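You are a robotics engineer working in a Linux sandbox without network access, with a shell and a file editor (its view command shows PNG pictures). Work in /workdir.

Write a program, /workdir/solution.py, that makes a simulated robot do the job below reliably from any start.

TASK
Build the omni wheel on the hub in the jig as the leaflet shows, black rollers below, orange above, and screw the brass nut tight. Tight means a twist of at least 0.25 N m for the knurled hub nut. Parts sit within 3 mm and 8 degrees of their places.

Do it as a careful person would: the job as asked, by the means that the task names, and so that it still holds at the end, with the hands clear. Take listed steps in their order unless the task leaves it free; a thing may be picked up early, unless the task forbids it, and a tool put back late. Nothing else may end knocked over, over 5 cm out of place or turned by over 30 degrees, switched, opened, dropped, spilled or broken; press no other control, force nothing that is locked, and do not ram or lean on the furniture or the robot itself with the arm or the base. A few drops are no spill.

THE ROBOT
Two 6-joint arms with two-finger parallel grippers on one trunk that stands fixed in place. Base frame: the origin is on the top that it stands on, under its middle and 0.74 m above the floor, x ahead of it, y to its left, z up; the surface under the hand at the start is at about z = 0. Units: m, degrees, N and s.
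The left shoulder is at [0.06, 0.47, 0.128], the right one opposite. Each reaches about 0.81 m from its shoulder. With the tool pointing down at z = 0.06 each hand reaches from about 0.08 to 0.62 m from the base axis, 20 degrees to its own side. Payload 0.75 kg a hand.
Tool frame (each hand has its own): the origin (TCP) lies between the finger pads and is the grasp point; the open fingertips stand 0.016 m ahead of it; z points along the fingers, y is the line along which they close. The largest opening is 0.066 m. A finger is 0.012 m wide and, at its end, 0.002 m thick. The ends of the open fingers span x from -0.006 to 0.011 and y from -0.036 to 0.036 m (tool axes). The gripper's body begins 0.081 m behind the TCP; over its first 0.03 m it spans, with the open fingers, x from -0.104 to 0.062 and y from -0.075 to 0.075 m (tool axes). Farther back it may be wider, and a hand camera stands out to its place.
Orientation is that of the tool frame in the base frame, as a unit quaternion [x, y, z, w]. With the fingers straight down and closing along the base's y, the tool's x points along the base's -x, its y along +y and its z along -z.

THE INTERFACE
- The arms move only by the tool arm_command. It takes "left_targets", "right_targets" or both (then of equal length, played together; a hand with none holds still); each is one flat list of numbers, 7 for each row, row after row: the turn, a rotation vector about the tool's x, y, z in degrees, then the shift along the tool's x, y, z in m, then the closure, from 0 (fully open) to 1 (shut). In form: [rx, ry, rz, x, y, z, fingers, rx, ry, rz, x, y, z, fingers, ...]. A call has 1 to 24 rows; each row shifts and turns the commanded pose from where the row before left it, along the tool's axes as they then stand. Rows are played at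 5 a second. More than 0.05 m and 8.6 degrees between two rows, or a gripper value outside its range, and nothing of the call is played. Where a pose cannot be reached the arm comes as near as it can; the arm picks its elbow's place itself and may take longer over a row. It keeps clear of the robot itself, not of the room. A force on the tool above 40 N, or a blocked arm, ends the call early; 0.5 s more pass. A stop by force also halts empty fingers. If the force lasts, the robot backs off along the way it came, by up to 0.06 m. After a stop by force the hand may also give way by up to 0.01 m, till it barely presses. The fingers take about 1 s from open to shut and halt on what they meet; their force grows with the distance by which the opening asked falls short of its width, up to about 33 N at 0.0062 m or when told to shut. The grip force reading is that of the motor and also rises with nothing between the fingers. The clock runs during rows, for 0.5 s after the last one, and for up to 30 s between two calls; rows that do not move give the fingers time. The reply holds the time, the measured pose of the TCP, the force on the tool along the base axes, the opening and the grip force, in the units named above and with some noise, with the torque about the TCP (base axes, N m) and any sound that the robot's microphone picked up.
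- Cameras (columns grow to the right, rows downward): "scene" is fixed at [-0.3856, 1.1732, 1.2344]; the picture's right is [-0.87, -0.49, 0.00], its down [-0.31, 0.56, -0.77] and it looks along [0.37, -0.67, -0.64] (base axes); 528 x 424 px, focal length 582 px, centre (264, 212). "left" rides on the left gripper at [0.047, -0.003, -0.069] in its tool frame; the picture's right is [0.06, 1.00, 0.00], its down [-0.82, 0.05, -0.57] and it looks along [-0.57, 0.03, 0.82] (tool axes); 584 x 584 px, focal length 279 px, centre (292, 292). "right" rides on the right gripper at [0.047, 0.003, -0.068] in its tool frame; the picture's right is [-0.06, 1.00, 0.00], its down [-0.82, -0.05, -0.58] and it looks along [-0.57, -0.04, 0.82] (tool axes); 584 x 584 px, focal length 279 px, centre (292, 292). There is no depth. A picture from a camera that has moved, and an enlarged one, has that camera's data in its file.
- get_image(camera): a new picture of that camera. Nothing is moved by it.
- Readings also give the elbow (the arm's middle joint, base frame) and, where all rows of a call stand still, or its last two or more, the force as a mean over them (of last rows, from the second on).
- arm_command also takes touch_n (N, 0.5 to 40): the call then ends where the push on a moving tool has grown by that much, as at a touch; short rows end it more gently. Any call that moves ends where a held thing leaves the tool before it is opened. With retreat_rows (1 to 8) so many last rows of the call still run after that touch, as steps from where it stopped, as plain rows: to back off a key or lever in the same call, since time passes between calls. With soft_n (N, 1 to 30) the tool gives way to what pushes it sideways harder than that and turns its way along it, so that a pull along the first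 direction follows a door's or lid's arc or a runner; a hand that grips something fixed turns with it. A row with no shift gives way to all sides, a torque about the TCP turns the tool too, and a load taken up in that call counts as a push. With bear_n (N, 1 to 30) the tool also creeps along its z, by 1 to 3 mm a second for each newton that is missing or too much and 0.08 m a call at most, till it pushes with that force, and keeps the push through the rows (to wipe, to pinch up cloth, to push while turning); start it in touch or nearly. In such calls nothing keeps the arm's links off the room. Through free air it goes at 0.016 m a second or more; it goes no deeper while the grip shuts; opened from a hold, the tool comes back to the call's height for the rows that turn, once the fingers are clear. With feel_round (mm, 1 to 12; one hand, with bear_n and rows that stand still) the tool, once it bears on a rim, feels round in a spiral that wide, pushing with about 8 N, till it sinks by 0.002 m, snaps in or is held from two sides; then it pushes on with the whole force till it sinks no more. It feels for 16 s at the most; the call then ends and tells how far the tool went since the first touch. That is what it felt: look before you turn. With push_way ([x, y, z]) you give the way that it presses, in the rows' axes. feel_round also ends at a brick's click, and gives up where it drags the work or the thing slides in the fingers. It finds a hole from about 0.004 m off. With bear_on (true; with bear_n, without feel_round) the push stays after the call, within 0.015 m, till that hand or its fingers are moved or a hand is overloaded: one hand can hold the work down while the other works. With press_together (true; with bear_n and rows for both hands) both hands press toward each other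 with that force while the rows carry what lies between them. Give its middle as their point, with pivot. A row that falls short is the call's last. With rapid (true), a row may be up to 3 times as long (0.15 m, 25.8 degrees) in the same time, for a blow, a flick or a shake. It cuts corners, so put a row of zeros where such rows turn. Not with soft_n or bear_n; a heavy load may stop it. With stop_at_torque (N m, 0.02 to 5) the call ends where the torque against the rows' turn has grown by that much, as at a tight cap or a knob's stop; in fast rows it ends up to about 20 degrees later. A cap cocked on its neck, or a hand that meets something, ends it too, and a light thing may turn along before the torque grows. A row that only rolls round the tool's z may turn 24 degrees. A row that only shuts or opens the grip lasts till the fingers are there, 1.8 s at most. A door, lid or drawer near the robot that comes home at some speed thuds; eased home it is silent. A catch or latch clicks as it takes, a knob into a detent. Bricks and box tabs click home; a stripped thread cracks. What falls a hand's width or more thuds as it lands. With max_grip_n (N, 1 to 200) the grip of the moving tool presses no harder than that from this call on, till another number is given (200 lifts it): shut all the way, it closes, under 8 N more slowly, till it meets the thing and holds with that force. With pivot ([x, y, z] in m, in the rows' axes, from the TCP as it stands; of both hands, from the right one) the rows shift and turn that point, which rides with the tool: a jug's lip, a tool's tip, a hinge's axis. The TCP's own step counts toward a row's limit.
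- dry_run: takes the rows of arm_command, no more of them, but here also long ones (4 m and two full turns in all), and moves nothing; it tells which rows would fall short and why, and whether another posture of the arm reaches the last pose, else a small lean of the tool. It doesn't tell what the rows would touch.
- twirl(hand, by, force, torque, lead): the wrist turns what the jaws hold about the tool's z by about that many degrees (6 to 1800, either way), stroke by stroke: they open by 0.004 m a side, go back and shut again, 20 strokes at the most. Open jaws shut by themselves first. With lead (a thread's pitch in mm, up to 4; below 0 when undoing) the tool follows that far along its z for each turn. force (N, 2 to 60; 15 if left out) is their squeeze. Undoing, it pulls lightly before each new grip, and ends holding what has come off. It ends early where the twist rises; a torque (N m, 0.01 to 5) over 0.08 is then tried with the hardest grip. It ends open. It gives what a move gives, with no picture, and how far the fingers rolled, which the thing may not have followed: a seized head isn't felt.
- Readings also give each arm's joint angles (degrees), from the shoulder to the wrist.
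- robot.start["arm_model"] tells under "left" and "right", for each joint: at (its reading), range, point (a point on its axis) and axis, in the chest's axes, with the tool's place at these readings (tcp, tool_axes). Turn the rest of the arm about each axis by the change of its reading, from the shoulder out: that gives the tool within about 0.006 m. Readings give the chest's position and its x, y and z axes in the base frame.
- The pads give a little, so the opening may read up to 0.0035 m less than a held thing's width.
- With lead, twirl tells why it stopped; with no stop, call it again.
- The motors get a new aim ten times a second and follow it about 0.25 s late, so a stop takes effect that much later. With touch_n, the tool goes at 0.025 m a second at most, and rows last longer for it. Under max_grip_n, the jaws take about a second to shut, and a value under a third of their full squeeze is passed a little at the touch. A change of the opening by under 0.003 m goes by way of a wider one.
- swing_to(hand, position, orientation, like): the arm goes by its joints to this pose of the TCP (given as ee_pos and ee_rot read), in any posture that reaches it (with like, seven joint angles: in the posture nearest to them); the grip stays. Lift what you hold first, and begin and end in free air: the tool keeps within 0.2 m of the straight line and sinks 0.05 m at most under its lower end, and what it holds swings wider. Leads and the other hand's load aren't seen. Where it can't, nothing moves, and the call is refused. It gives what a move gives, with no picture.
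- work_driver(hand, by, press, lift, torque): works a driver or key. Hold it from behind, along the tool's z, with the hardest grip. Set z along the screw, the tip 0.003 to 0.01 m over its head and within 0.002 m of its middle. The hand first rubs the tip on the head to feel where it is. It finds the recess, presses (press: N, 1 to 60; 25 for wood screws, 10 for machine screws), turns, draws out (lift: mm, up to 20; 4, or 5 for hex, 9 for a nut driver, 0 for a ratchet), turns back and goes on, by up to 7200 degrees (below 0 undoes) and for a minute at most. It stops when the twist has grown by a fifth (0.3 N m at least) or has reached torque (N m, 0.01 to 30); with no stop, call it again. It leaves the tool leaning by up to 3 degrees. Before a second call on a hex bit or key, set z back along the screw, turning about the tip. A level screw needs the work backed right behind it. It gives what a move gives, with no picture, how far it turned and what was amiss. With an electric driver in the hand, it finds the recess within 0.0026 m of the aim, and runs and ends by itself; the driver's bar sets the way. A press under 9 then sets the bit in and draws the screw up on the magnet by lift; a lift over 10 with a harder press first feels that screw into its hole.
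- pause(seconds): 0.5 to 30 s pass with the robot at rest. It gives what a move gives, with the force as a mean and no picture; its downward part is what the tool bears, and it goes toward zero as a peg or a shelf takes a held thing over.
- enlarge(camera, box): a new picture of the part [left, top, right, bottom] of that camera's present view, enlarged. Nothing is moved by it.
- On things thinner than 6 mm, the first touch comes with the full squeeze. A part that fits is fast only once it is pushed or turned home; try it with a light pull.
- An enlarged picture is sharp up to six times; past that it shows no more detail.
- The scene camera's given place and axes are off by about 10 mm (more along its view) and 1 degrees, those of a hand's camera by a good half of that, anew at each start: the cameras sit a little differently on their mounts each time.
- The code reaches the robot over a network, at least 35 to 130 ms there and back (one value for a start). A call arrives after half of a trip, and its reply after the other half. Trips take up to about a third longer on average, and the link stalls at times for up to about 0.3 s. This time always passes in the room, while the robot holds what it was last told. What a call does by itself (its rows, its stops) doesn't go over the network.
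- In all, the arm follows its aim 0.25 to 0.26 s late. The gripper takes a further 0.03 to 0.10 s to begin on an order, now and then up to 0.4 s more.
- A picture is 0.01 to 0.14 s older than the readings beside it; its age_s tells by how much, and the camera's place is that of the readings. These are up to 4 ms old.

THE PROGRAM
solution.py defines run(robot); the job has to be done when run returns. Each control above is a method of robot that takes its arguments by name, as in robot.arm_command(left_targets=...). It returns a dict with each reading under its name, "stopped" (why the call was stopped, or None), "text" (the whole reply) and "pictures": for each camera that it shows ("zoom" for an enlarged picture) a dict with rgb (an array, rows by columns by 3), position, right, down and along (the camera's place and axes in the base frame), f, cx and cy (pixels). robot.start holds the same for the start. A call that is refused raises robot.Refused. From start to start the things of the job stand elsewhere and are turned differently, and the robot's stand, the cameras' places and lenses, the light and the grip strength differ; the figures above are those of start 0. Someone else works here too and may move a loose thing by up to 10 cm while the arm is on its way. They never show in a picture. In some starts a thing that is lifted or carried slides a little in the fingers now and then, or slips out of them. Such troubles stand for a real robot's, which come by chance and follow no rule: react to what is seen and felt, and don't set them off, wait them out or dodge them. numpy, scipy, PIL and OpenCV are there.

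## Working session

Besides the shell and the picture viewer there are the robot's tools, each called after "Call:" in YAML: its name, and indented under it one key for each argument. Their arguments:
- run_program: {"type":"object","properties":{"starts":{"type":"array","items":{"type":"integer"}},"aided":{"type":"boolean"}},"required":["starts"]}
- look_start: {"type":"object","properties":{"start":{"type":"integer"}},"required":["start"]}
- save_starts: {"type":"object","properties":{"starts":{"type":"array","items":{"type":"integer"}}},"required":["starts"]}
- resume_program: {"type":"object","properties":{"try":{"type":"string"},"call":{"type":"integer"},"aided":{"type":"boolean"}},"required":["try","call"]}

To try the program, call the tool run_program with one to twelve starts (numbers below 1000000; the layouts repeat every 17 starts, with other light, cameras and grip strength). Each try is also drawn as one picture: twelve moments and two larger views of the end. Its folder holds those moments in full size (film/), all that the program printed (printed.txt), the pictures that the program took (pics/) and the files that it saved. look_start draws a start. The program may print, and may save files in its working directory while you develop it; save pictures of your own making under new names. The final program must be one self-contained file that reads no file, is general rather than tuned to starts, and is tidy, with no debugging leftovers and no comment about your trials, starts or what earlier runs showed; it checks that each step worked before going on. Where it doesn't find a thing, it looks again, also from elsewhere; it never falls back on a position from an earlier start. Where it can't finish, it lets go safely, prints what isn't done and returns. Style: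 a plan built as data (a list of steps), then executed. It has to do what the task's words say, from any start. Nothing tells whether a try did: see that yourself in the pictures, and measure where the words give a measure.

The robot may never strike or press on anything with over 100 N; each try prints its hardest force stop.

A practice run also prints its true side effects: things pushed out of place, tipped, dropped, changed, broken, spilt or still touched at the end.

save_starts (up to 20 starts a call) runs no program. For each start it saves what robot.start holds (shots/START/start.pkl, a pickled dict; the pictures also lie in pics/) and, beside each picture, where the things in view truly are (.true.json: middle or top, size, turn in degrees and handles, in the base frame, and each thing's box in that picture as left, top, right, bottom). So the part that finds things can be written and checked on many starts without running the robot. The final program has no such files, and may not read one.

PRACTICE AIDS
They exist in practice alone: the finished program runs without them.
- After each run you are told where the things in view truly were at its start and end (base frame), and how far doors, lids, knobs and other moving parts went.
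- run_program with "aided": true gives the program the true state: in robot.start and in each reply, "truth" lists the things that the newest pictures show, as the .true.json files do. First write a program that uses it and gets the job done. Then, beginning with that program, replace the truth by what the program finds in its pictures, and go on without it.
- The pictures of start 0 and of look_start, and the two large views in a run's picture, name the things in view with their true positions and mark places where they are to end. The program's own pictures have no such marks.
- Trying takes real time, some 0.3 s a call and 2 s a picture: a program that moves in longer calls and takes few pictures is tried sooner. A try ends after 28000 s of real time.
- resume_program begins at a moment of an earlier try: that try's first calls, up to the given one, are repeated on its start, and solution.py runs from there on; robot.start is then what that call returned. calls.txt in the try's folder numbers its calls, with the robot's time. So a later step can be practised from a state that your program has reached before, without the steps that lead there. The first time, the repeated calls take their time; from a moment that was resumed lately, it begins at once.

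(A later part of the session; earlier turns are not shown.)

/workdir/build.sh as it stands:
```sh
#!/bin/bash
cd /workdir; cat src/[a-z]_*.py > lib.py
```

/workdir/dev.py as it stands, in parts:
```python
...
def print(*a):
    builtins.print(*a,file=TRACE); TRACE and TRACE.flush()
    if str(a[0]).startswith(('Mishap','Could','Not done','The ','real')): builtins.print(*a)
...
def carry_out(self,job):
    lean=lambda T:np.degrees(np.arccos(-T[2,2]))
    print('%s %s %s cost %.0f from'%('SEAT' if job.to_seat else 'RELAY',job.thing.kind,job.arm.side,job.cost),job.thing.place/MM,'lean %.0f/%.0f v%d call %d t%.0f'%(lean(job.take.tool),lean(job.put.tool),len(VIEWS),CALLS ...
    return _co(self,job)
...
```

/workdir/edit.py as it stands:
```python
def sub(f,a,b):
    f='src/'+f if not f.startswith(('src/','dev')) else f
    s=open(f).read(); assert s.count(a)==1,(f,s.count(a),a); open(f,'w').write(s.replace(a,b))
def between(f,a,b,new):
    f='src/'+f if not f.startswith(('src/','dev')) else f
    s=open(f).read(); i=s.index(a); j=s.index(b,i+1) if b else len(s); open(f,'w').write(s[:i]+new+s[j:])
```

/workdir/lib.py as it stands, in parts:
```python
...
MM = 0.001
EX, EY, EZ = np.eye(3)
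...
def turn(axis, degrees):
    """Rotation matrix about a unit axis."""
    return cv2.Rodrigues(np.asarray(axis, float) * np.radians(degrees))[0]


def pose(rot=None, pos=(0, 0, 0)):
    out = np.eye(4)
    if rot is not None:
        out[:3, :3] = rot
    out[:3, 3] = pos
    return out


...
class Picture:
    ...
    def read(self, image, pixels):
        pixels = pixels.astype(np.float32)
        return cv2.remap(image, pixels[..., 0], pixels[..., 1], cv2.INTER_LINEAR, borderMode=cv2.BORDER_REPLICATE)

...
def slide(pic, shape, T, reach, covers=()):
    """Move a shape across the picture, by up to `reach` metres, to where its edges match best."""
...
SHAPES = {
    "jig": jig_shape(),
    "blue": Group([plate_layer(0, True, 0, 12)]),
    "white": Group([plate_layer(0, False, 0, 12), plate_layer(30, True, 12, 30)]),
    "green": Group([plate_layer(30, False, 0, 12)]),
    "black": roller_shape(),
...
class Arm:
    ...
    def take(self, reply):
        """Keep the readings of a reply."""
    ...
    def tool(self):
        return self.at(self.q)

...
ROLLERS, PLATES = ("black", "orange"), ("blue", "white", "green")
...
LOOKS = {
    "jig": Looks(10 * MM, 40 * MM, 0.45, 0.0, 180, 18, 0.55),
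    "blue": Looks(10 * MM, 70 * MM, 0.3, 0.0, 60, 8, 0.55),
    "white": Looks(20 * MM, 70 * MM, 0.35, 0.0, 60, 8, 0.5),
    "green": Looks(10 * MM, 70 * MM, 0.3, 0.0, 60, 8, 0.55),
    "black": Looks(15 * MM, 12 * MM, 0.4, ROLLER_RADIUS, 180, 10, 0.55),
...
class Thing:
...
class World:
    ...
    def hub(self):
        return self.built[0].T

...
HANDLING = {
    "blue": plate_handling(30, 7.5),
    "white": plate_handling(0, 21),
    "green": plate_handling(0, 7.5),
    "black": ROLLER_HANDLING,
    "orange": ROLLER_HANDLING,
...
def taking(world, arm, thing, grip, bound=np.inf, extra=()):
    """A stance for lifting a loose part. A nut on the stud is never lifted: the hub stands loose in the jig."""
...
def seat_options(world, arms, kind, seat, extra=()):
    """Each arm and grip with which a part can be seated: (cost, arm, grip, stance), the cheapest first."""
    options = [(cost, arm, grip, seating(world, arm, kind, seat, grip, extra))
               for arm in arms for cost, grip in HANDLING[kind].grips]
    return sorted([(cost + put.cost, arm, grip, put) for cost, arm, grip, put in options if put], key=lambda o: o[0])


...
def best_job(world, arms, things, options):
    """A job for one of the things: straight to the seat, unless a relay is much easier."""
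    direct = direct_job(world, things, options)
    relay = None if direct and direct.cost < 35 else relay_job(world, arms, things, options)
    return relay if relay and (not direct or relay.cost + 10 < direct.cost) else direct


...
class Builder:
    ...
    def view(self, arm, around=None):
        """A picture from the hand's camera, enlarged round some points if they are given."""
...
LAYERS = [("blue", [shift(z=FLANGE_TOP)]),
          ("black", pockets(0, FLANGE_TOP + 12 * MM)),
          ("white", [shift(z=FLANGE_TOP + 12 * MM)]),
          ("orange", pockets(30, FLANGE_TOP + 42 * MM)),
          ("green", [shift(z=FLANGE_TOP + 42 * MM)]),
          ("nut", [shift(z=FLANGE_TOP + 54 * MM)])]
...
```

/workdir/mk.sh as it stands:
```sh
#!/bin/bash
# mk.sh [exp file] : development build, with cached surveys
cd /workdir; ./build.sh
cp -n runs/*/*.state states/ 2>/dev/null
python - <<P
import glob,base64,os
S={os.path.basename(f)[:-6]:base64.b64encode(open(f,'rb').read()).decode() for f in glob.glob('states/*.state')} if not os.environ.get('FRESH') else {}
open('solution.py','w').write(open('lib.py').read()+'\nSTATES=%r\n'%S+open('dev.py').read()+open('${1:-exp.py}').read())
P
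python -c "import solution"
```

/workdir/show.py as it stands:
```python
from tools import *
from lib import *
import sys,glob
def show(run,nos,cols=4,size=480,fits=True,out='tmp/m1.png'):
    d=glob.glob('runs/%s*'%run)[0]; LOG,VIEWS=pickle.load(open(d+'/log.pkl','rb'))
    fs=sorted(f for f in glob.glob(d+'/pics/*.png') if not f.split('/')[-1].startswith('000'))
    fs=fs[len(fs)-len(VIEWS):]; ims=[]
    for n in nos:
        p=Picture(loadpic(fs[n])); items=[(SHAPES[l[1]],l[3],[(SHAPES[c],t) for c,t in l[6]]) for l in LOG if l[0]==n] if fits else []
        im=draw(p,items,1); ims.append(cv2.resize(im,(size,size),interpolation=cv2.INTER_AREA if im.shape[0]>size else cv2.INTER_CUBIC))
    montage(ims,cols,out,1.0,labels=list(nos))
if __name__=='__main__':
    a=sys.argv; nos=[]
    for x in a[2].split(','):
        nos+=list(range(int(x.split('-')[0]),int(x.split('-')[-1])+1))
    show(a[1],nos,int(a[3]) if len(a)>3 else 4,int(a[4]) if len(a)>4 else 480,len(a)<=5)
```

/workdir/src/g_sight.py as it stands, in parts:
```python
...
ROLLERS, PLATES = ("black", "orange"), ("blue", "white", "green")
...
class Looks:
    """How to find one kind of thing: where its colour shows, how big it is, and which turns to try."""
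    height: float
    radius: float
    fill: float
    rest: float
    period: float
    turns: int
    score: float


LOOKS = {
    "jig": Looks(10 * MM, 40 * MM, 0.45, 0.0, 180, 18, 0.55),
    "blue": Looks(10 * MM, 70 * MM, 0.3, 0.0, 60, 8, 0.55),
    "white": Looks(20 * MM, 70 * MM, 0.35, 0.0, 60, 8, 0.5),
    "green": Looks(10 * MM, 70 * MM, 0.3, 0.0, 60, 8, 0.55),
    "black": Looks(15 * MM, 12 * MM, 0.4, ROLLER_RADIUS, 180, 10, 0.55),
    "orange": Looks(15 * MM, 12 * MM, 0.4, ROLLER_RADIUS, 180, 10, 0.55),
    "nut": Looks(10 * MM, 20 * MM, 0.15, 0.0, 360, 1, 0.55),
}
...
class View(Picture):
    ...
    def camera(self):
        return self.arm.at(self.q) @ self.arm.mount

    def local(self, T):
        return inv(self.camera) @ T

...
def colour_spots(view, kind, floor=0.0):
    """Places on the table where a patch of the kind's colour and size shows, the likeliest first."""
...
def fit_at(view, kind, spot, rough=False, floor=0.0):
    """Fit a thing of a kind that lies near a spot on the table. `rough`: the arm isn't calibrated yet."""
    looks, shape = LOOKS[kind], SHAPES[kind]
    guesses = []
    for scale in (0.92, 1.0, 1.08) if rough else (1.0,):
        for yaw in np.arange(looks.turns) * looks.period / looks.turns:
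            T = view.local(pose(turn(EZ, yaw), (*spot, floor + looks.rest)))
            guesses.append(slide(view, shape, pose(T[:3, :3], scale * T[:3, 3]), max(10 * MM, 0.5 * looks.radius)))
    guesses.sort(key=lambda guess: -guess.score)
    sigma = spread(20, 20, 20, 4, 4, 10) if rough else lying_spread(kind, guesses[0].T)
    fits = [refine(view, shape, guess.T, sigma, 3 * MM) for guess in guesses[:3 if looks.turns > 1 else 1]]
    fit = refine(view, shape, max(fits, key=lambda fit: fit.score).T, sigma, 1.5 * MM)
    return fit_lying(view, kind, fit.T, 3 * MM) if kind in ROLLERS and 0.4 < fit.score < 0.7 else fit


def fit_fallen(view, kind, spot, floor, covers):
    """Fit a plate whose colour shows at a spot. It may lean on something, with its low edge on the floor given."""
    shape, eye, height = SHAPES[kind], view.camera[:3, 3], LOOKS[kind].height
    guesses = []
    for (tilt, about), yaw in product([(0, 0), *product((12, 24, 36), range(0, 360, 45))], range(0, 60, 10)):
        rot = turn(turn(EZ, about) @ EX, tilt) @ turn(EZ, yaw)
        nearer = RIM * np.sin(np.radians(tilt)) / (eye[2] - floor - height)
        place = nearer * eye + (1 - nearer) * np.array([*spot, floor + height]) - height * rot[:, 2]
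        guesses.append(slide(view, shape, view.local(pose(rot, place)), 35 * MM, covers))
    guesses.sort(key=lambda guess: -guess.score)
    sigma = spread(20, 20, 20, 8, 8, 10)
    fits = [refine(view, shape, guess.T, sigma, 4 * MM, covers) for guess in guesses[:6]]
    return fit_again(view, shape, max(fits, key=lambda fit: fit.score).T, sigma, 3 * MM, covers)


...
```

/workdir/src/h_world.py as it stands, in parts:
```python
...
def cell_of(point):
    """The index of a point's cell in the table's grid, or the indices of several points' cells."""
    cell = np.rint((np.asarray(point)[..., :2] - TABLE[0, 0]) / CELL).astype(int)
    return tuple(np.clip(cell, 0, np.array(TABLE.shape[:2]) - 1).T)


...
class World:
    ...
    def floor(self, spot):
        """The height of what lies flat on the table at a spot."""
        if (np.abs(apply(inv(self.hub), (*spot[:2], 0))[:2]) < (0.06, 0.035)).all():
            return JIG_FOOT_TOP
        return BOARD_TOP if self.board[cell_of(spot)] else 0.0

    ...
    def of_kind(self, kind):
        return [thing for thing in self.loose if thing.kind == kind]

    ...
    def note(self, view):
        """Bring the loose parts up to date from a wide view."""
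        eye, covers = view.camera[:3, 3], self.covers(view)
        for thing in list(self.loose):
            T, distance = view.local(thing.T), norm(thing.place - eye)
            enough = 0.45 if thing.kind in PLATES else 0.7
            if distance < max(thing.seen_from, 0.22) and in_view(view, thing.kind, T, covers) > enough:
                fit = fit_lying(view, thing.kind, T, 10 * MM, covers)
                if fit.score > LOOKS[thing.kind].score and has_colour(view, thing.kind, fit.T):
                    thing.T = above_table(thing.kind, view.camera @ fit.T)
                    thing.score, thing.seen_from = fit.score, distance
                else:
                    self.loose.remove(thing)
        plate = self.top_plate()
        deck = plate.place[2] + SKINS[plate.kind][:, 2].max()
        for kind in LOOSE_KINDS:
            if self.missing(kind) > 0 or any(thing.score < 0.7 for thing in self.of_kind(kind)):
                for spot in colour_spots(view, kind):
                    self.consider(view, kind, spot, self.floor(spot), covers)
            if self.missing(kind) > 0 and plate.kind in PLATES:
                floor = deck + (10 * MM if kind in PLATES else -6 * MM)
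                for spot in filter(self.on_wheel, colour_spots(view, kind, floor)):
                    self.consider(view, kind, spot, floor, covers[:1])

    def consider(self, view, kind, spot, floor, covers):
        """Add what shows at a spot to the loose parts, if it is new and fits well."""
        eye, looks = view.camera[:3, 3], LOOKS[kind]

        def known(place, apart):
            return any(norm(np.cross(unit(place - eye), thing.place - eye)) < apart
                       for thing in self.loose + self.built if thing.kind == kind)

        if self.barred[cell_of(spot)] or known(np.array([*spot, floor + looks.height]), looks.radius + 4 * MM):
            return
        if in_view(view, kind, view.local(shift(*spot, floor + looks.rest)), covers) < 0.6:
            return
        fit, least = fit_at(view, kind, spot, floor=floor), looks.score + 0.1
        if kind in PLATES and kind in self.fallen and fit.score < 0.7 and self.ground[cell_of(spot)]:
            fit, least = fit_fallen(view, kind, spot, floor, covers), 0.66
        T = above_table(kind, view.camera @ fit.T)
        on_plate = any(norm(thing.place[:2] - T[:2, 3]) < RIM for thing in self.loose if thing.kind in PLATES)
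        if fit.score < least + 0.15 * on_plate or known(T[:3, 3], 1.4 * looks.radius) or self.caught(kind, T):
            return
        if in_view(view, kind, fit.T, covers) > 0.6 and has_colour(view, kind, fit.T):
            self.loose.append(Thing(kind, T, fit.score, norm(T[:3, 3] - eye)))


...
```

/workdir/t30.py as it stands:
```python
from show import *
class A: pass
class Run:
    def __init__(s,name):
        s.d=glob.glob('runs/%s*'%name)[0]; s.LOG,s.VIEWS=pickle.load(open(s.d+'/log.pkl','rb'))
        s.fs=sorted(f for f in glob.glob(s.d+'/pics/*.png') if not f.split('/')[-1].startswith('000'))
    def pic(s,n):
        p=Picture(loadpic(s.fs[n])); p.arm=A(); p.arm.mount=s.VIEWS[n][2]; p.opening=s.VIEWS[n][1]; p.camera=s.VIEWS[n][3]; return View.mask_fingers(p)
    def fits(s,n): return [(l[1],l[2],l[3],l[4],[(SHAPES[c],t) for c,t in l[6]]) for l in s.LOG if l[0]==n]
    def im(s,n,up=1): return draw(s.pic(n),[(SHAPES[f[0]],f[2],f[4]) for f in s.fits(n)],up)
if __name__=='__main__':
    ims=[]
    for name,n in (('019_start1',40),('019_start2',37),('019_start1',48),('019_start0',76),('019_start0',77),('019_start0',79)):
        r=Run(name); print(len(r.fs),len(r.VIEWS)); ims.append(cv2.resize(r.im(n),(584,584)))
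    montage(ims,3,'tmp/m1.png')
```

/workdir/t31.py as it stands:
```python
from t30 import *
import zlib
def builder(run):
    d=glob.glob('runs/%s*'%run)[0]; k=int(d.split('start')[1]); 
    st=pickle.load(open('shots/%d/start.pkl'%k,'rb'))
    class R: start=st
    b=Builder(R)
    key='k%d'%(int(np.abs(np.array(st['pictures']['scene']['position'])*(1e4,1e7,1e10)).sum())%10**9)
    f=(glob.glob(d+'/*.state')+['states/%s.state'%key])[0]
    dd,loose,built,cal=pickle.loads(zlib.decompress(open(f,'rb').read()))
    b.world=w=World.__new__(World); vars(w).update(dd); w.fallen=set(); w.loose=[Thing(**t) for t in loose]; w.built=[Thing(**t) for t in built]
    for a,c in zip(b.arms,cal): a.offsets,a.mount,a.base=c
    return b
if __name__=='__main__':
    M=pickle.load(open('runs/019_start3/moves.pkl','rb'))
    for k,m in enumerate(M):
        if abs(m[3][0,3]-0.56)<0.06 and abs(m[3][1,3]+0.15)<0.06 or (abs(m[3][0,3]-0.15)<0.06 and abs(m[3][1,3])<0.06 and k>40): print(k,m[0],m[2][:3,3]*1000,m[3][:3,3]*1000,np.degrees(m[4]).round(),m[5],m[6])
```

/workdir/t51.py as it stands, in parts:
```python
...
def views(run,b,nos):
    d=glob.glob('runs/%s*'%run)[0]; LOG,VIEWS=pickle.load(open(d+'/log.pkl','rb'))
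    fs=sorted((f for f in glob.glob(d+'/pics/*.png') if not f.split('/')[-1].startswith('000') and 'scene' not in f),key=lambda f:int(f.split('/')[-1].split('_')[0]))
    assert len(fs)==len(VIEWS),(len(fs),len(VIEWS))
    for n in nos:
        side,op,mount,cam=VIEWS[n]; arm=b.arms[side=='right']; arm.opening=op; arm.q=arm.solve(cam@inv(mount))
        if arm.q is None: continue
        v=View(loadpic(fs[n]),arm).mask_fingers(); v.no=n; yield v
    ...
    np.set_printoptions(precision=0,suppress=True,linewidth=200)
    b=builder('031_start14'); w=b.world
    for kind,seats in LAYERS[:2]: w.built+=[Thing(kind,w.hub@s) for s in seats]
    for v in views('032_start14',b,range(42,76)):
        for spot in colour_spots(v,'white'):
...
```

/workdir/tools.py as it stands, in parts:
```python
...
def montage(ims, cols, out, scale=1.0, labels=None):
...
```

```bash
cd /workdir; export OMP_NUM_THREADS=1 OPENBLAS_NUM_THREADS=1; python - <<'P'
import re
for f in ('show.py','t30.py'):
    s=open(f).read()
    s=re.sub(r"sorted\(f for f in glob.glob\((s?\.?d)\+'/pics/\*.png'\) if not f.split\('/'\)\[-1\].startswith\('000'\)\)",r"sorted((f for f in glob.glob(\1+'/pics/*.png') if not f.split('/')[-1].startswith('000') and 'scene' not in f),key=lambda f:int(f.split('/')[-1].split('_')[0]))",s)
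    open(f,'w').write(s)
P
for s in 10 13 15; do echo == $s; grep -v '^    [mP] \|^     roll\|judge.*OK\|HEARD.*torque\|Not done\|Mishap: test' runs/034_start$s/trace.txt | cut -c1-120 | if [ $s = 13 ]; then grep -A7 "TEST drop [wn]"; else cat | head -34; fi; done
```

```text
== 10
survey 2s [321.3  92.9   0. ] [1, 1, 1, 6, 6, 1] [-0.  -0.2  0.2] [0.  0.2 0.2]
RELAY black left cost -36 from [370.2 153.6  11.7] lean 12/0 v0 call 2 t5
SEAT blue left cost 2 from [179.8 257.   -0.1] lean 8/8 v2 call 14 t31
TEST drop blue at [-50.2  59.6 137.5] call 23
     true slotted plate [-62.3  71.1   9. ] r 94 2
SEAT blue left cost 27 from [251.  166.5   3.4] lean 9/8 v4 call 29 t49
SEAT black left cost 1 from [438.  600.   12.7] lean 0/0 v10 call 50 t84
TEST drop black at [ 14.9 120.1  87.4] call 60
     true wheel roller [ -3.3 115.1  19. ] r 115 90
  search black v12-14 missing 0
SEAT black left cost 2 from [335.3 330.6  11.7] lean 0/0 v15 call 75 t139
TEST drop black at [ 0.5 84.6 85.6] call 83
     true wheel roller [ 5.7 82.1 13. ] r 82 2
     true wheel roller [ -3.3 115.1  19. ] r 115 90
  search black v17-20 missing 0
SEAT black left cost 3 from [243.7 615.8  12.6] lean 1/0 v21 call 100 t194
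SEAT black left cost 6 from [461.3 286.1  11.7] lean 0/0 v27 call 118 t229
SEAT black left cost 5 from [460.4 365.9  11.7] lean 0/0 v31 call 132 t257
SEAT black left cost 7 from [312.  216.8  14.5] lean 11/0 v35 call 147 t294
Mishap: the black part is not where it was
  search black v37-39 missing 0
SEAT black left cost 7 from [406.8 431.1  17. ] lean 25/0 v40 call 163 t333
SEAT black left cost 9 from [311.3 219.7  11.7] lean 12/0 v44 call 178 t372
Mishap: the black part is not where it was
  search black v46-48 missing 0
SEAT black left cost 8 from [311.  219.4  11.7] lean 11/0 v49 call 195 t412
Mishap: the black part is not where it was
  search black v51-53 missing 0
SEAT black left cost 36 from [318.  208.1  11.7] lean 29/0 v54 call 210 t446
Mishap: the black part is not where it was
  search black v56-64 missing 0
SEAT black left cost 7 from [314.3 236.8  11.7] lean 9/0 v65 call 240 t504
Mishap: the black part is not where it was
  search black v67-71 missing 0
== 13
TEST drop white at [-66.9 -69.4 136.3] call 202
     true middle plate [-107.8 -130.1   15. ] r 169 0
SEAT white left cost 4 from [223.9 -39.8  -0.6] lean 8/8 v52 call 208 t412
   judge v57 white [ 0.1  0.2  2.8  1.  -0.7 -0.1] 0.79 0.87 0.81 NOT-IN
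SEAT white left cost -31 from [330.9  90.2  49.8] lean 7/8 v58 call 228 t449
SEAT orange left cost 4 from [211.7  41.3  13. ] lean 0/0 v64 call 248 t486
Mishap: the orange part is not where it was
SEAT orange left cost 9 from [214.8  51.9  12.3] lean 7/8 v66 call 256 t501
--
TEST drop nut at [ 20.1  -9.1 137.1] call 468
     true knurled hub nut [ 24.2  -8.1 105. ] r 26 20
   judge v124 nut None 0.19 0.21 0.83 NOT-IN
  search nut v125-140 missing 1
   judge v141 nut None 0.21 0.23 0.81 NOT-IN
  search nut v142-157 missing 1
   judge v158 nut None 0.21 0.23 0.81 NOT-IN
  search nut v159-174 missing 1
== 15
survey 2s [328.9 -10.    0. ] [1, 1, 1, 6, 6, 1] [-0.1 -1.  -0.7] [0.1 1.  0.3]
RELAY nut right cost -12 from [401.4 -26.7  -0.8] lean 20/20 v0 call 2 t7
SEAT blue left cost 11 from [389.5 137.1  -1. ] lean 8/8 v2 call 14 t28
TEST drop blue at [ 17.7  20.4 137.6] call 23
     true slotted plate [22.1 40.  63. ] r 46 54
   judge v4 blue None 0.09 0.11 0.58 NOT-IN
  search blue v5-9 missing 0
   judge v10 blue None 0.10 0.11 0.57 NOT-IN
  search blue v11-12 missing 0
   judge v13 blue None 0.11 0.12 0.59 NOT-IN
  search blue v14-17 missing 0
   judge v18 blue None 0.09 0.11 0.56 NOT-IN
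  search blue v19-24 missing 0
   judge v25 blue None 0.11 0.11 0.55 NOT-IN
  search blue v26-27 missing 0
   judge v28 blue None 0.09 0.11 0.55 NOT-IN
  search blue v29-32 missing 0
   judge v33 blue None 0.09 0.11 0.57 NOT-IN
  search blue v34-39 missing 0
Could not put in the blue plate (1 of 1) the blue part could not be put in
real 417 s
```

```bash
cd /workdir; export OMP_NUM_THREADS=1 OPENBLAS_NUM_THREADS=1; cat > t53.py <<'P'
from t30 import *
ims=[]
for name,ns in (('034_start10',(35,44,49)),('034_start15',(3,4)),('034_start13',(124,))):
    r=Run(name)
    for n in ns: ims.append(cv2.resize(r.im(n),(520,520))); print(name,n,[(f[0],round(f[3],2)) for f in r.fits(n)])
montage(ims,3,'tmp/m1.png',1.0)
P
python t53.py | cut -c1-200; grep -A14 "TEST drop white" runs/034_start13/trace.txt | cut -c1-130 | tail -3;  grep -A22 "SEAT white left cost 4" runs/034_start13/trace.txt | cut -c1-130 | head -16
```

```text
034_start10 35 [('black', 0.74), ('black', 0.34), ('black', 0.35), ('black', 0.28), ('black', 0.35), ('black', 0.31), ('black', 0.43), ('black', 0.4), ('black', 0.43), ('black', 0.29), ('black', 0.33)
034_start10 44 [('nut', 0.79), ('black', 0.81), ('black', 0.32), ('black', 0.28), ('black', 0.27), ('black', 0.34), ('black', 0.3), ('black', 0.41), ('black', 0.33), ('black', 0.3), ('black', 0.41), (
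034_start10 49 [('nut', 0.8), ('black', 0.79), ('black', 0.32), ('black', 0.33), ('black', 0.29), ('black', 0.38), ('black', 0.3)]
034_start15 3 [('blue', 0.19), ('black', 0.45), ('black', 0.46), ('black', 0.47), ('black', 0.38), ('black', 0.49), ('black', 0.42), ('black', 0.36), ('black', 0.3), ('black', 0.41), ('black', 0.41), 
034_start15 4 [('blue', 0.09), ('blue', 0.11), ('jig', 0.58), ('jig', 0.58), ('jig', 0.58)]
034_start13 124 [('nut', 0.19), ('nut', 0.21), ('green', 0.83)]
    m v61 (-1.1 -0.1 43.9) 0.5deg s0.85/0.80 Fz-4 [ 0.3 -0.1 -2.1 -0.8  4.3 -0.2]
    m v62 (0.2 0.3 31.7) 0.3deg s0.85/0.69 Fz2 [ 0.3 -0.1 -2.1 -0.7  4.3 -0.2]
   judge v63 white [-0.3  0.3  2.6  1.1  0.7  0.4] 0.79 0.88 0.80 OK
SEAT white left cost 4 from [223.9 -39.8  -0.6] lean 8/8 v52 call 208 t412
    m v53 (4.5 0.7 73.8) 4.5deg s0.79/0.84 Fz3 [-0.  -0.   0.6  0.3  4.6  0.1]
    m v54 (-0.3 0.8 68.0) 0.4deg s0.80/0.80 Fz-9 [-0.  -0.   0.6  0.3  4.6  0.1]
    m v55 (-0.3 0.5 44.9) 0.6deg s0.82/0.80 Fz-7 [-0.  -0.   0.6  0.3  4.6  0.1]
    m v56 (-0.1 0.3 29.1) 0.6deg s0.83/0.81 Fz-7 [-0.  -0.   0.7  0.3  4.6  0.1]
   judge v57 white [ 0.1  0.2  2.8  1.  -0.7 -0.1] 0.79 0.87 0.81 NOT-IN
SEAT white left cost -31 from [330.9  90.2  49.8] lean 7/8 v58 call 228 t449
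    m v59 (-2.6 -3.3 72.5) 4.4deg s0.83/0.83 Fz1 [ 0.3 -0.1 -2.1 -0.8  4.3 -0.2]
    m v60 (-1.1 0.5 67.6) 0.4deg s0.83/0.84 Fz-9 [ 0.3 -0.1 -2.1 -0.8  4.3 -0.2]
    m v61 (-1.1 -0.1 43.9) 0.5deg s0.85/0.80 Fz-4 [ 0.3 -0.1 -2.1 -0.8  4.3 -0.2]
    m v62 (0.2 0.3 31.7) 0.3deg s0.85/0.69 Fz2 [ 0.3 -0.1 -2.1 -0.7  4.3 -0.2]
   judge v63 white [-0.3  0.3  2.6  1.1  0.7  0.4] 0.79 0.88 0.80 OK
SEAT orange left cost 4 from [211.7  41.3  13. ] lean 0/0 v64 call 248 t486
Mishap: the orange part is not where it was
SEAT orange left cost 9 from [214.8  51.9  12.3] lean 7/8 v66 call 256 t501
TEST drop orange at [-86.1  36.2 115. ] call 265
```

View /workdir/tmp/m1.png

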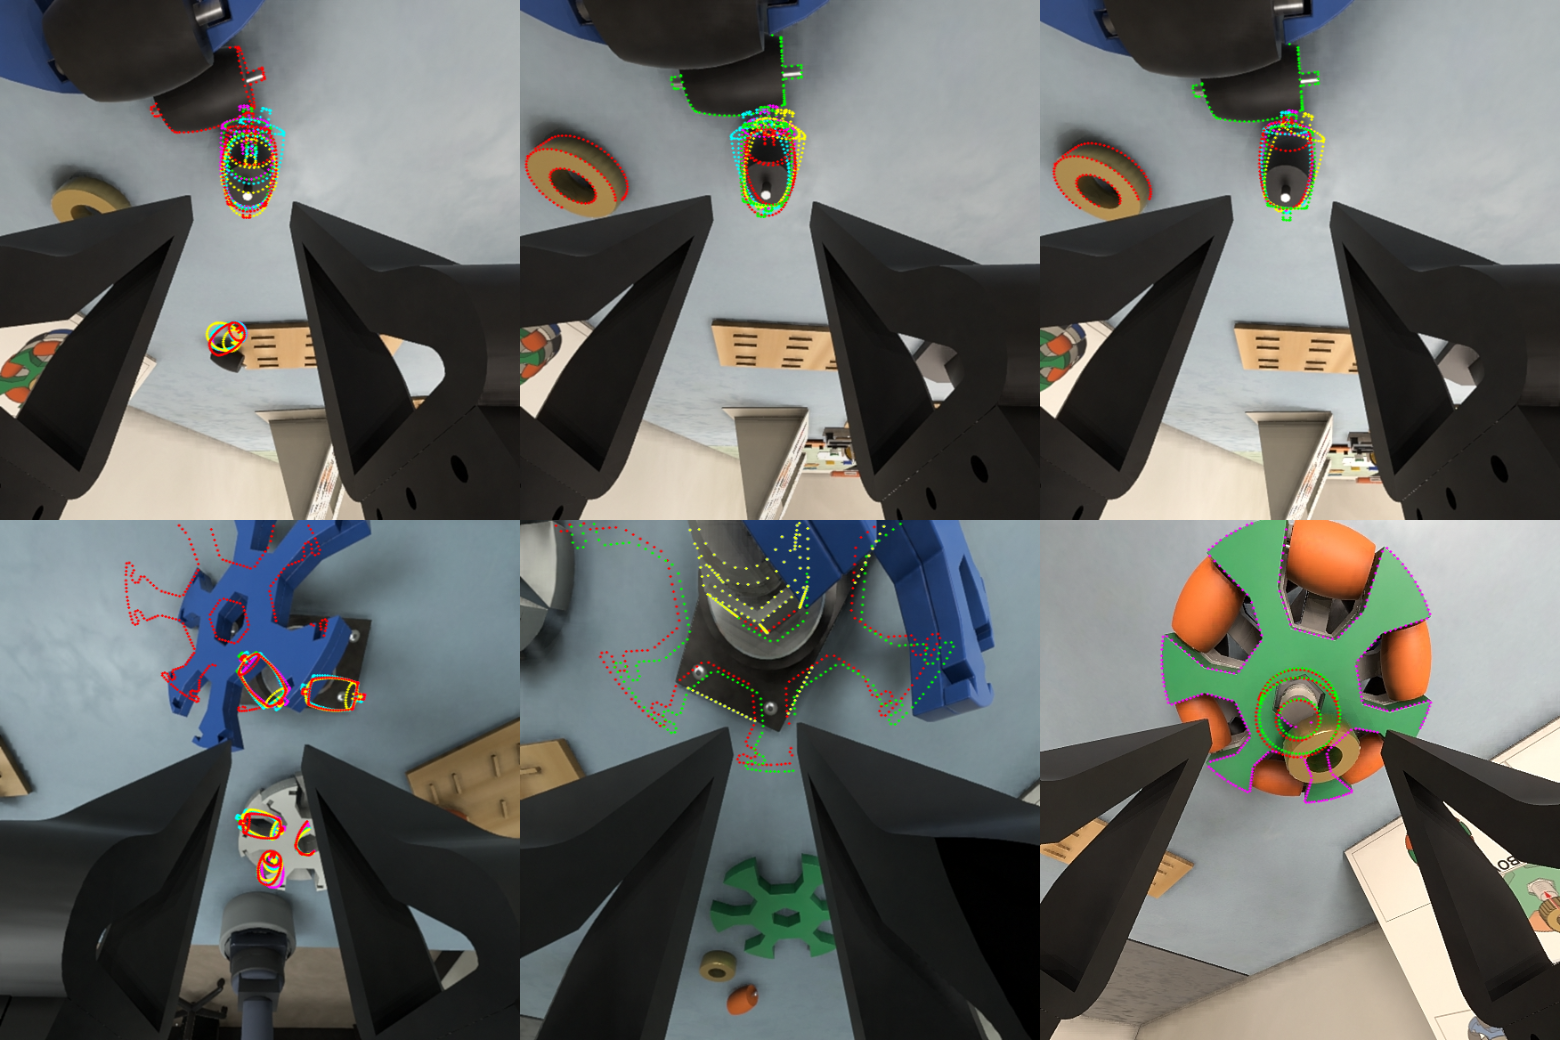

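```bash
cd /workdir; export OMP_NUM_THREADS=1 OPENBLAS_NUM_THREADS=1; cat > t54.py <<'P'
from t31 import *
import time
b=builder('031_start13'); w=b.world; w.board_points=w.board_points[:0]
def least(kind,az,yaw):
    for r in range(70,150,5):
        p=w.hub[:3,3]+turn(EZ,az)@[r*MM,0,LOOKS[kind].rest]
        th=Thing(kind,pose(turn(EZ,az+yaw),p)); w.loose=[th]
        if any(taking(w,a,th,g) for a in b.arms for c,g in HANDLING[kind].all_grips): return r
for kind,seats in LAYERS:
    if kind in ROLLERS:
        w.built+=[Thing(kind,w.hub@s) for s in seats[:5]]
        print(kind,[[least(kind,az,yaw) for yaw in (0,45,90)] for az in (0,90,180,270)])
        w.built+=[Thing(kind,w.hub@seats[5])]
    elif kind=='nut': print(kind,[least(kind,az,0) for az in (0,90,180,270)])
    else: w.built+=[Thing(kind,w.hub@s) for s in seats]
P
time python t54.py
```

```text
black [[75, 100, 100], [80, 95, 100], [80, 90, 100], [80, 85, 100]]
orange [[80, 105, 105], [80, 100, 100], [80, 95, 105], [80, 95, 100]]
nut [85, 85, 85, 85]
real	7m20.681s
user	7m19.718s
sys	0m0.236s
```

```bash
cd /workdir; export OMP_NUM_THREADS=1 OPENBLAS_NUM_THREADS=1; python - <<'P'
from edit import *
sub('g_sight.py','''    turns: int
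    score: float

''','''    turns: int
    score: float

    @property
    def yaws(self):
        return np.arange(self.turns) * self.period / self.turns

    @property
    def reach(self):
        return max(10 * MM, 0.5 * self.radius)

''')
sub('g_sight.py','for yaw in np.arange(looks.turns) * looks.period / looks.turns:','for yaw in looks.yaws:')
sub('g_sight.py','scale * T[:3, 3]), max(10 * MM, 0.5 * looks.radius)))','scale * T[:3, 3]), looks.reach))')
between('g_sight.py','def fit_fallen','    guesses.sort','''def fit_fallen(view, kind, spot, floor, covers):
    """Fit a plate or nut whose colour shows at a spot. It may lean on something, with its low edge on the floor."""
    looks, shape, eye = LOOKS[kind], SHAPES[kind], view.camera[:3, 3]
    middle, guesses = np.array([*spot, floor + looks.height]), []
    for (tilt, about), yaw in product([(0, 0), *product((12, 24, 36), range(0, 360, 45))], looks.yaws):
        rot = turn(turn(EZ, about) @ EX, tilt) @ turn(EZ, yaw)
        nearer = looks.radius * np.sin(np.radians(tilt)) / (eye[2] - middle[2])
        place = middle + nearer * (eye - middle) - looks.height * rot[:, 2]
        guesses.append(slide(view, shape, view.local(pose(rot, place)), looks.reach, covers))
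''')
sub('h_world.py','floor = deck + (10 * MM if kind in PLATES else -6 * MM)','floor = deck + (10 * MM if kind in PLATES else -6 * MM if kind in ROLLERS else 0.0)')
sub('h_world.py','if kind in PLATES and kind in self.fallen and','if kind not in ROLLERS and kind in self.fallen and')
P
./build.sh; cat > t52.py <<'P'
from t51 import *
np.set_printoptions(precision=0,suppress=True,linewidth=200)
def report(b,kind,seat):
    w=b.world; t=time.time()
    j=best_job(w,b.arms,w.of_kind(kind),seat_options(w,b.arms,kind,w.hub@seat))
    print('job',j and (j.arm.side,j.to_seat,round(j.cost),j.take.aside,'lean %.0f'%np.degrees(np.arccos(-j.take.tool[2,2]))),'%.1fs'%(time.time()-t))
for run,base,n,kind,nos in (('032_start14','031_start14',2,'white',range(42,50)),('034_start13','031_start13',5,'nut',range(123,140))):
    b=builder(base); w=b.world
    for k,seats in LAYERS[:n]: w.built+=[Thing(k,w.hub@s) for s in seats]
    w.loose=[t for t in w.loose if t.kind in [k for k,_ in LAYERS[n+1:]]]; w.fallen={kind}
    for v in views(run,b,nos):
        t=time.time(); w.note(v); print(v.no,[(th.place*1000,round(th.score,2),round(np.degrees(np.arccos(th.T[2,2])))) for th in w.of_kind(kind)],'%.1fs'%(time.time()-t),[s*1000 for s in colour_spots(v,kind,0.089)],w.ground[cell_of(w.hub[:3,3])])
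        if w.of_kind(kind) and v.no>nos[0]+1: break
    report(b,kind,LAYERS[n][1][0])
P
python t52.py
```

```text
42 [(array([364., -32.,  28.]), 0.82, 24)] 6.9s [array([  63., -141.])] True
43 [(array([364., -32.,  28.]), 0.82, 24)] 0.1s [array([546., 294.])] True
44 [(array([364., -32.,  28.]), 0.82, 24)] 1.4s [] True
job ('right', True, 5, None, 'lean 21') 0.3s
123 [(array([354.,  81.,  98.]), 0.82, 19)] 4.6s [array([357.,  84.]), array([354., 285.]), array([222., 480.])] True
124 [(array([354.,  81.,  98.]), 0.79, 20)] 0.6s [array([360.,  78.]), array([357., -96.])] True
125 [(array([355.,  83.,  98.]), 0.79, 20)] 0.6s [array([360.,  90.]), array([516., 219.]), array([357.,  60.])] True
job ('left', True, -33, None, 'lean 20') 0.4s
```

```bash
cd /workdir; FRESH=1 ./mk.sh; awk 'length>120{print FILENAME":"FNR": "$0}' src/*.py; cp -r src tmp/src_035
```

```text
(no output)
```

Call:
run_program:
  starts: [34,35,36,41]

```text
start 34: the program ran to its end; ended at 497 s after 248 calls; force stops 0; side effects: none; picture: runs/035_start34/film.png
truly, at the start (base frame, m): slotted plate middle [0.216, 0.035, 0.006], turned 178.0 degrees; middle plate middle [0.145, -0.148, 0.015], turned -167.0 degrees; cover plate middle [0.503, -0.209, 0.006], turned 76.0 degrees; wheel roller middle [0.395, 0.22, 0.013], turned -65.0 degrees; wheel roller middle [0.278, 0.254, 0.013], turned -179.0 degrees; wheel roller middle [0.536, 0.38, 0.013], turned 121.0 degrees; wheel roller middle [0.451, 0.239, 0.013], turned -84.0 degrees; wheel roller middle [0.463, 0.391, 0.013], turned -61.0 degrees; wheel roller middle [0.424, 0.139, 0.013], turned -125.0 degrees; wheel roller middle [0.224, -0.432, 0.013], turned 86.0 degrees; wheel roller middle [0.458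, -0.048, 0.013], turned -33.0 degrees; wheel roller middle [0.373, -0.13, 0.013], turned -138.0 degrees; wheel roller middle [0.198, -0.298, 0.016], turned 170.0 degrees; wheel roller middle [0.442, -0.356, 0.013], turned 62.0 degrees; wheel roller middle [0.102, -0.344, 0.013], turned -47.0 degrees; knurled hub nut middle [0.294, 0.186, 0.007], turned -85.0 degrees
truly, at the end (base frame, m): slotted plate middle [0.33, 0.04, 0.041], turned 152.0 degrees; middle plate middle [0.33, 0.04, 0.069], turned -30.0 degrees; cover plate middle [0.503, -0.209, 0.006], turned 76.0 degrees; wheel roller middle [0.328, 0.103, 0.044], turned 2.0 degrees; wheel roller middle [0.275, 0.07, 0.044], turned 62.0 degrees; wheel roller middle [0.383, 0.074, 0.044], turned -58.0 degrees; wheel roller middle [0.277, 0.006, 0.044], turned -58.0 degrees; wheel roller middle [0.385, 0.01, 0.044], turned 62.0 degrees; wheel roller middle [0.333, -0.023, 0.044], turned 1.0 degrees; wheel roller middle [0.224, -0.432, 0.013], turned 86.0 degrees; wheel roller middle [0.458, -0.048, 0.013], turned -33.0 degrees; wheel roller middle [0.373, -0.13, 0.013], turned -138.0 degrees; wheel roller middle [0.198, -0.298, 0.016], turned 170.0 degrees; wheel roller middle [0.442, -0.356, 0.013], turned 62.0 degrees; wheel roller middle [0.102, -0.344, 0.013], turned -47.0 degrees; knurled hub nut middle [0.294, 0.186, 0.007], turned -85.0 degrees
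Could not put in the white plate (1 of 1): the white part could not be put in.
Could not put in the white plate (1 of 1): the white part could not be put in.
Could not put in the white plate (1 of 1): the white part could not be put in.
Not done: put in the white plate (1 of 1); put in the orange roller (1 of 6); put in the orange roller (2 of 6); put in the orange roller (3 of 6); put in the orange roller (4 of 6); put in the orange roller (5 of 6); put in the orange roller (6 of 6); check the orange rollers; put in the green plate (1 of 1); put in the nut (1 of 1); screw the nut tight.
real 794 s

start 35: the program ran to its end; ended at 899 s after 410 calls; force stops 0; side effects: none; picture: runs/035_start35/film.png
truly, at the start (base frame, m): slotted plate middle [0.233, 0.203, 0.006], turned -47.0 degrees; middle plate middle [0.166, -0.135, 0.015], turned 172.0 degrees; cover plate middle [0.374, -0.11, 0.006], turned -75.0 degrees; wheel roller middle [0.419, 0.233, 0.013], turned -106.0 degrees; wheel roller middle [0.261, 0.43, 0.021], turned -11.0 degrees; wheel roller middle [0.431, 0.466, 0.013], turned -136.0 degrees; wheel roller middle [0.39, 0.084, 0.013], turned -19.0 degrees; wheel roller middle [0.122, 0.339, 0.013], turned 165.0 degrees; wheel roller middle [0.208, 0.523, 0.013], turned 14.0 degrees; wheel roller middle [0.127, 0.022, 0.013], turned 74.0 degrees; wheel roller middle [0.033, -0.204, 0.013], turned -51.0 degrees; wheel roller middle [0.203, 0.043, 0.013], turned 65.0 degrees; wheel roller middle [0.244, -0.469, 0.013], turned 95.0 degrees; wheel roller middle [0.411, -0.385, 0.013], turned -15.0 degrees; wheel roller middle [0.442, -0.263, 0.013], turned 179.0 degrees; knurled hub nut middle [0.426, 0.383, 0.007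], turned -100.0 degrees
truly, at the end (base frame, m): slotted plate middle [0.28, 0.04, 0.041], turned -151.0 degrees; middle plate middle [0.28, 0.04, 0.062], turned 89.0 degrees; cover plate middle [0.28, 0.04, 0.083], turned -92.0 degrees; wheel roller middle [0.226, 0.072, 0.044], turned -121.0 degrees; wheel roller middle [0.281, 0.103, 0.044], turned -1.0 degrees; wheel roller middle [0.278, -0.023, 0.044], turned 179.0 degrees; wheel roller middle [0.224, 0.01, 0.044], turned -61.0 degrees; wheel roller middle [0.334, 0.071, 0.044], turned 119.0 degrees; wheel roller middle [0.333, 0.007, 0.044], turned -121.0 degrees; wheel roller middle [0.217, 0.042, 0.074], turned 89.0 degrees; wheel roller middle [0.343, 0.04, 0.074], turned -90.0 degrees; wheel roller middle [0.249, 0.095, 0.074], turned 29.0 degrees; wheel roller middle [0.312, 0.094, 0.074], turned 149.0 degrees; wheel roller middle [0.248, -0.014, 0.074], turned 149.0 degrees; wheel roller middle [0.31, -0.015, 0.074], turned -151.0 degrees; knurled hub nut middle [0.28, 0.04, 0.096], turned -68.0 degrees
The nut is down and took a twist of 0.61 N m.
The wheel is built and the nut is tight.
real 1354 s

start 36: the program ran to its end; ended at 880 s after 458 calls; force stops 0; side effects: none; picture: runs/035_start36/film.png
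truly, at the start (base frame, m): slotted plate middle [0.221, 0.144, 0.006], turned -94.0 degrees; middle plate middle [0.172, -0.141, 0.015], turned 77.0 degrees; cover plate middle [0.396, -0.245, 0.006], turned -78.0 degrees; wheel roller middle [0.438, 0.349, 0.021], turned -110.0 degrees; wheel roller middle [0.186, -0.009, 0.013], turned -62.0 degrees; wheel roller middle [0.501, 0.12, 0.013], turned 85.0 degrees; wheel roller middle [0.466, 0.034, 0.013], turned 127.0 degrees; wheel roller middle [0.2, 0.313, 0.013], turned -134.0 degrees; wheel roller middle [0.401, 0.102, 0.013], turned -151.0 degrees; wheel roller middle [0.5, -0.488, 0.013], turned -38.0 degrees; wheel roller middle [0.263, -0.331, 0.013], turned 176.0 degrees; wheel roller middle [0.174, -0.289, 0.013], turned 34.0 degrees; wheel roller middle [0.586, -0.285, 0.013], turned 19.0 degrees; wheel roller middle [0.473, -0.075, 0.013], turned -179.0 degrees; wheel roller middle [0.21, -0.564, 0.013], turned -9.0 degrees; knurled hub nut middle [0.431, 0.175, 0.007], turned -60.0 degrees
truly, at the end (base frame, m): slotted plate middle [0.33, -0.06, 0.041], turned 28.0 degrees; middle plate middle [0.33, -0.06, 0.062], turned -32.0 degrees; cover plate middle [0.33, -0.06, 0.083], turned -154.0 degrees; wheel roller middle [0.383, -0.093, 0.044], turned 57.0 degrees; wheel roller middle [0.332, 0.002, 0.044], turned -2.0 degrees; wheel roller middle [0.386, -0.031, 0.044], turned 118.0 degrees; wheel roller middle [0.275, -0.09, 0.044], turned 118.0 degrees; wheel roller middle [0.277, -0.027, 0.044], turned -122.0 degrees; wheel roller middle [0.327, -0.123, 0.044], turned -2.0 degrees; wheel roller middle [0.267, -0.057, 0.074], turned 88.0 degrees; wheel roller middle [0.296, -0.112,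 0.074], turned 148.0 degrees; wheel roller middle [0.301, -0.004, 0.074], turned 28.0 degrees; wheel roller middle [0.364, -0.007, 0.074], turned -32.0 degrees; wheel roller middle [0.392, -0.063, 0.074], turned 88.0 degrees; wheel roller middle [0.359, -0.115, 0.074], turned 28.0 degrees; knurled hub nut middle [0.33, -0.06, 0.096], turned 26.0 degrees
Mishap: the black part is not where it was
Mishap: the left arm was stopped: stopped in row 7 (left hand): the held thing left the tool; the commanded pose is now the measured one
The nut is down and took a twist of 0.63 N m.
The wheel is built and the nut is tight.
real 1372 s

start 41: the program ran to its end; ended at 863 s after 400 calls; force stops 0; side effects: none; picture: runs/035_start41/film.png
truly, at the start (base frame, m): slotted plate middle [0.135, 0.177, 0.006], turned -84.0 degrees; middle plate middle [0.189, -0.193, 0.015], turned 88.0 degrees; cover plate middle [0.506, -0.232, 0.006], turned -32.0 degrees; wheel roller middle [0.256, 0.472, 0.013], turned -122.0 degrees; wheel roller middle [0.396, 0.402, 0.013], turned 16.0 degrees; wheel roller middle [-0.001, 0.303, 0.013], turned -170.0 degrees; wheel roller middle [0.396, 0.289, 0.013], turned -97.0 degrees; wheel roller middle [0.283, 0.235, 0.013], turned -160.0 degrees; wheel roller middle [0.169, 0.066, 0.013], turned 175.0 degrees; wheel roller middle [0.353, -0.502, 0.013], turned -155.0 degrees; wheel roller middle [0.041, -0.338, 0.013], turned -49.0 degrees; wheel roller middle [0.472, -0.424, 0.013], turned -137.0 degrees; wheel roller middle [0.264, -0.471, 0.013], turned -137.0 degrees; wheel roller middle [0.139, 0.002, 0.013], turned -152.0 degrees; wheel roller middle [0.246, -0.363, 0.021], turned -167.0 degrees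; knurled hub nut middle [0.368, 0.119, 0.007], turned 101.0 degrees
truly, at the end (base frame, m): slotted plate middle [0.28, -0.01, 0.041], turned 148.0 degrees; middle plate middle [0.28, -0.01, 0.062], turned -153.0 degrees; cover plate middle [0.28, -0.01, 0.083], turned 148.0 degrees; wheel roller middle [0.277, -0.073, 0.044], turned 178.0 degrees; wheel roller middle [0.282, 0.053, 0.044], turned -2.0 degrees; wheel roller middle [0.335, 0.019, 0.044], turned -62.0 degrees; wheel roller middle [0.225, -0.039, 0.044], turned -63.0 degrees; wheel roller middle [0.333, -0.044, 0.044], turned 58.0 degrees; wheel roller middle [0.227, 0.023, 0.044], turned 58.0 degrees; wheel roller middle [0.217, -0.007, 0.074], turned -93.0 degrees; wheel roller middle [0.313, 0.043, 0.074], turned 147.0 degrees; wheel roller middle [0.246, -0.062, 0.074], turned -33.0 degrees; wheel roller middle [0.308, -0.066, 0.074], turned -153.0 degrees; wheel roller middle [0.343, -0.013, 0.074], turned -93.0 degrees; wheel roller middle [0.251, 0.046, 0.074], turned -153.0 degrees; knurled hub nut middle [0.28, -0.01, 0.096], turned 60.0 degrees
The nut is down and took a twist of 0.51 N m.
The wheel is built and the nut is tight.
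real 1329 s
```

```bash
cd /workdir; export OMP_NUM_THREADS=1 OPENBLAS_NUM_THREADS=1; grep -A16 "SEAT white" runs/035_start34/trace.txt | cut -c1-150; grep -A8 "SEAT blue" runs/035_start34/trace.txt | cut -c1-150; echo; grep -B9 -A10 "Mishap: the left arm" runs/035_start36/trace.txt | cut -c1-150
```

```text
SEAT white right cost 4 from [ 143.5 -147.3    1. ] lean 8/8 v59 call 179 t545
    m v60 (-1.2 -3.9 77.8) 0.8deg s0.82/0.81 Fz-7 [ 0.1  0.   0.  -0.1  0.1 -0.4]
    m v61 (-1.2 0.1 62.8) 0.4deg s0.82/0.83 Fz-1 [ 0.1  0.   0.  -0.1  0.1 -0.4]
    m v62 (-0.9 -0.0 47.0) 0.2deg s0.85/0.84 Fz-2 [ 0.1  0.1  0.  -0.1 -0.  -0.4]
    m v63 (0.3 0.3 30.9) 0.5deg s0.84/0.75 Fz-3 [ 0.1  0.1  0.  -0.1 -0.  -0.4]
   judge v64 white [-0.1 -0.3  7.9 -0.  -0.2 -0.1] 0.89 0.89 0.80 NOT-IN
   judge v65 white [ 0.1 -0.5  7.3 -0.1  0.2 -0.8] 0.82 0.83 0.73 NOT-IN
   judge v66 white [ 0.1 -0.5  7.2 -0.1  0.2 -0.9] 0.82 0.82 0.76 NOT-IN
   judge v67 white [ 0.1 -0.5  7.1 -0.1  0.2 -0.9] 0.82 0.82 0.75 NOT-IN
   judge v68 white [ 0.1 -0.4  7.1 -0.   0.2 -0.9] 0.82 0.82 0.75 NOT-IN
   judge v69 white [ 0.  -0.5  7.  -0.1  0.3 -0.9] 0.80 0.82 0.74 NOT-IN
   judge v70 white [ 0.1 -0.5  7.1 -0.1  0.2 -0.8] 0.82 0.82 0.75 NOT-IN
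Could not put in the white plate (1 of 1): the white part could not be put in.
   judge v71 white [ 0.1 -0.5  7.1 -0.   0.2 -0.8] 0.81 0.82 0.75 NOT-IN
   judge v72 white [ 0.1 -0.5  7.1 -0.   0.2 -0.8] 0.81 0.82 0.75 NOT-IN
   judge v73 white [ 0.1 -0.5  7.3 -0.2  0.2 -0.9] 0.53 0.82 0.75 NOT-IN
   judge v74 white [ 0.1 -0.5  7.1 -0.   0.2 -0.9] 0.81 0.82 0.74 NOT-IN
SEAT blue left cost 4 from [217.1  35.9  -0.1] lean 8/8 v24 call 54 t249
    m v25 (0.9 3.3 92.8) 0.4deg s0.74/0.72 Fz-6 [-0.9  0.2 -0.3  0.4  0.3 -0.4]
    m v26 (-0.5 1.7 80.4) 0.1deg s0.76/0.74 Fz-6 [-0.9  0.3 -0.3  0.5  0.3 -0.4]
    m v27 (0.2 0.9 59.3) 0.3deg s0.77/0.73 Fz-4 [-0.8  0.2 -0.4  0.5  0.2 -0.3]
    m v28 (0.3 -0.2 43.3) 0.2deg s0.73/0.77 Fz2 [-0.6 -0.  -0.5  0.2  0.1 -0.4]
   judge v29 blue [-0.2  0.1  0.5  0.  -0.1  0.1] 0.80 0.80 0.70 OK
SEAT black left cost 2 from [395.  219.3  11.7] lean 0/0 v30 call 76 t304
    m v31 (-2.7 2.8 31.9) 0.8deg s0.82/0.80 Fz-2 [-1.7 -0.1  1.6 -0.  -0.3  0.1]
    P v32 (-0.9 -1.3 3.3) 2.2deg s0.75/0.74 Fz3 [-1.7 -0.   1.7 -0.  -0.2 -0.1]

   judge v97 orange [ 0.9  1.6 -0.8 -0.1  0.5  0.6] 0.80 0.85 0.82 OK
SEAT green right cost 3 from [ 393.  -244.     0.9] lean 8/8 v98 call 320 t914
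    m v99 (-0.7 -0.5 49.4) 0.5deg s0.81/0.74 Fz-4 [-0.9 -0.1  0.2  0.1  0.1  0.2]
    m v100 (-0.1 0.2 35.6) 0.2deg s0.84/0.79 Fz1 [-0.9 -0.1  0.2  0.1  0.1  0.1]
    m v101 (0.4 -0.3 16.4) 0.2deg s0.88/0.81 Fz-2 [-0.9 -0.   0.2  0.1 -0.   0.1]
    m v102 (0.0 0.3 1.9) 0.4deg s0.85/0.81 Fz-0 [-0.9  0.   0.2  0.2  0.   0. ]
   judge v103 green [-0.2  0.3  0.4 -0.1  0.   0.3] 0.88 0.88 0.70 OK
RELAY nut left cost 1 from [431.6 172.5   0. ] lean 0/0 v104 call 339 t977
  HEARD call 350 [('stopped in row 7 (left hand)', 'the held thing left the tool; the commanded pose is now the measured one')]
Mishap: the left arm was stopped: stopped in row 7 (left hand): the held thing left the tool; the commanded pose is now the measured one
RELAY nut left cost 0 from [426.2 163.9   0.5] lean 1/0 v108 call 354 t1011
SEAT nut right cost 0 from [150.   6.   0.] lean 0/0 v110 call 364 t1035
    m v113 (1.0 -0.6 38.9) 1.6deg s0.81/0.89 Fz4 [-1.5 -0.  -0.2 -0.7 -1.3  0. ]
    m v114 (-0.1 -0.3 20.9) 0.4deg s0.74/0.90 Fz-1 [-1.6 -0.  -0.  -0.2 -1.5 -0. ]
     roll 300 q6 149 T 0.08 [4.6, 5.9, 6.1] 0.04
   judge v115 nut [-0.5  0.1  8.3 -0.   0.  -0.2] 0.60 0.63 0.88 OK
   nut v116 h8.1 s0.78/0.91
     roll 300 q6 149 T 0.09 [5.5, 8.2, 10.4] 0.0399
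   nut v117 h6.0 s0.80/0.91
     roll 300 q6 150 T 0.12 [1.0, 0.3, 3.7] 0.0402
```

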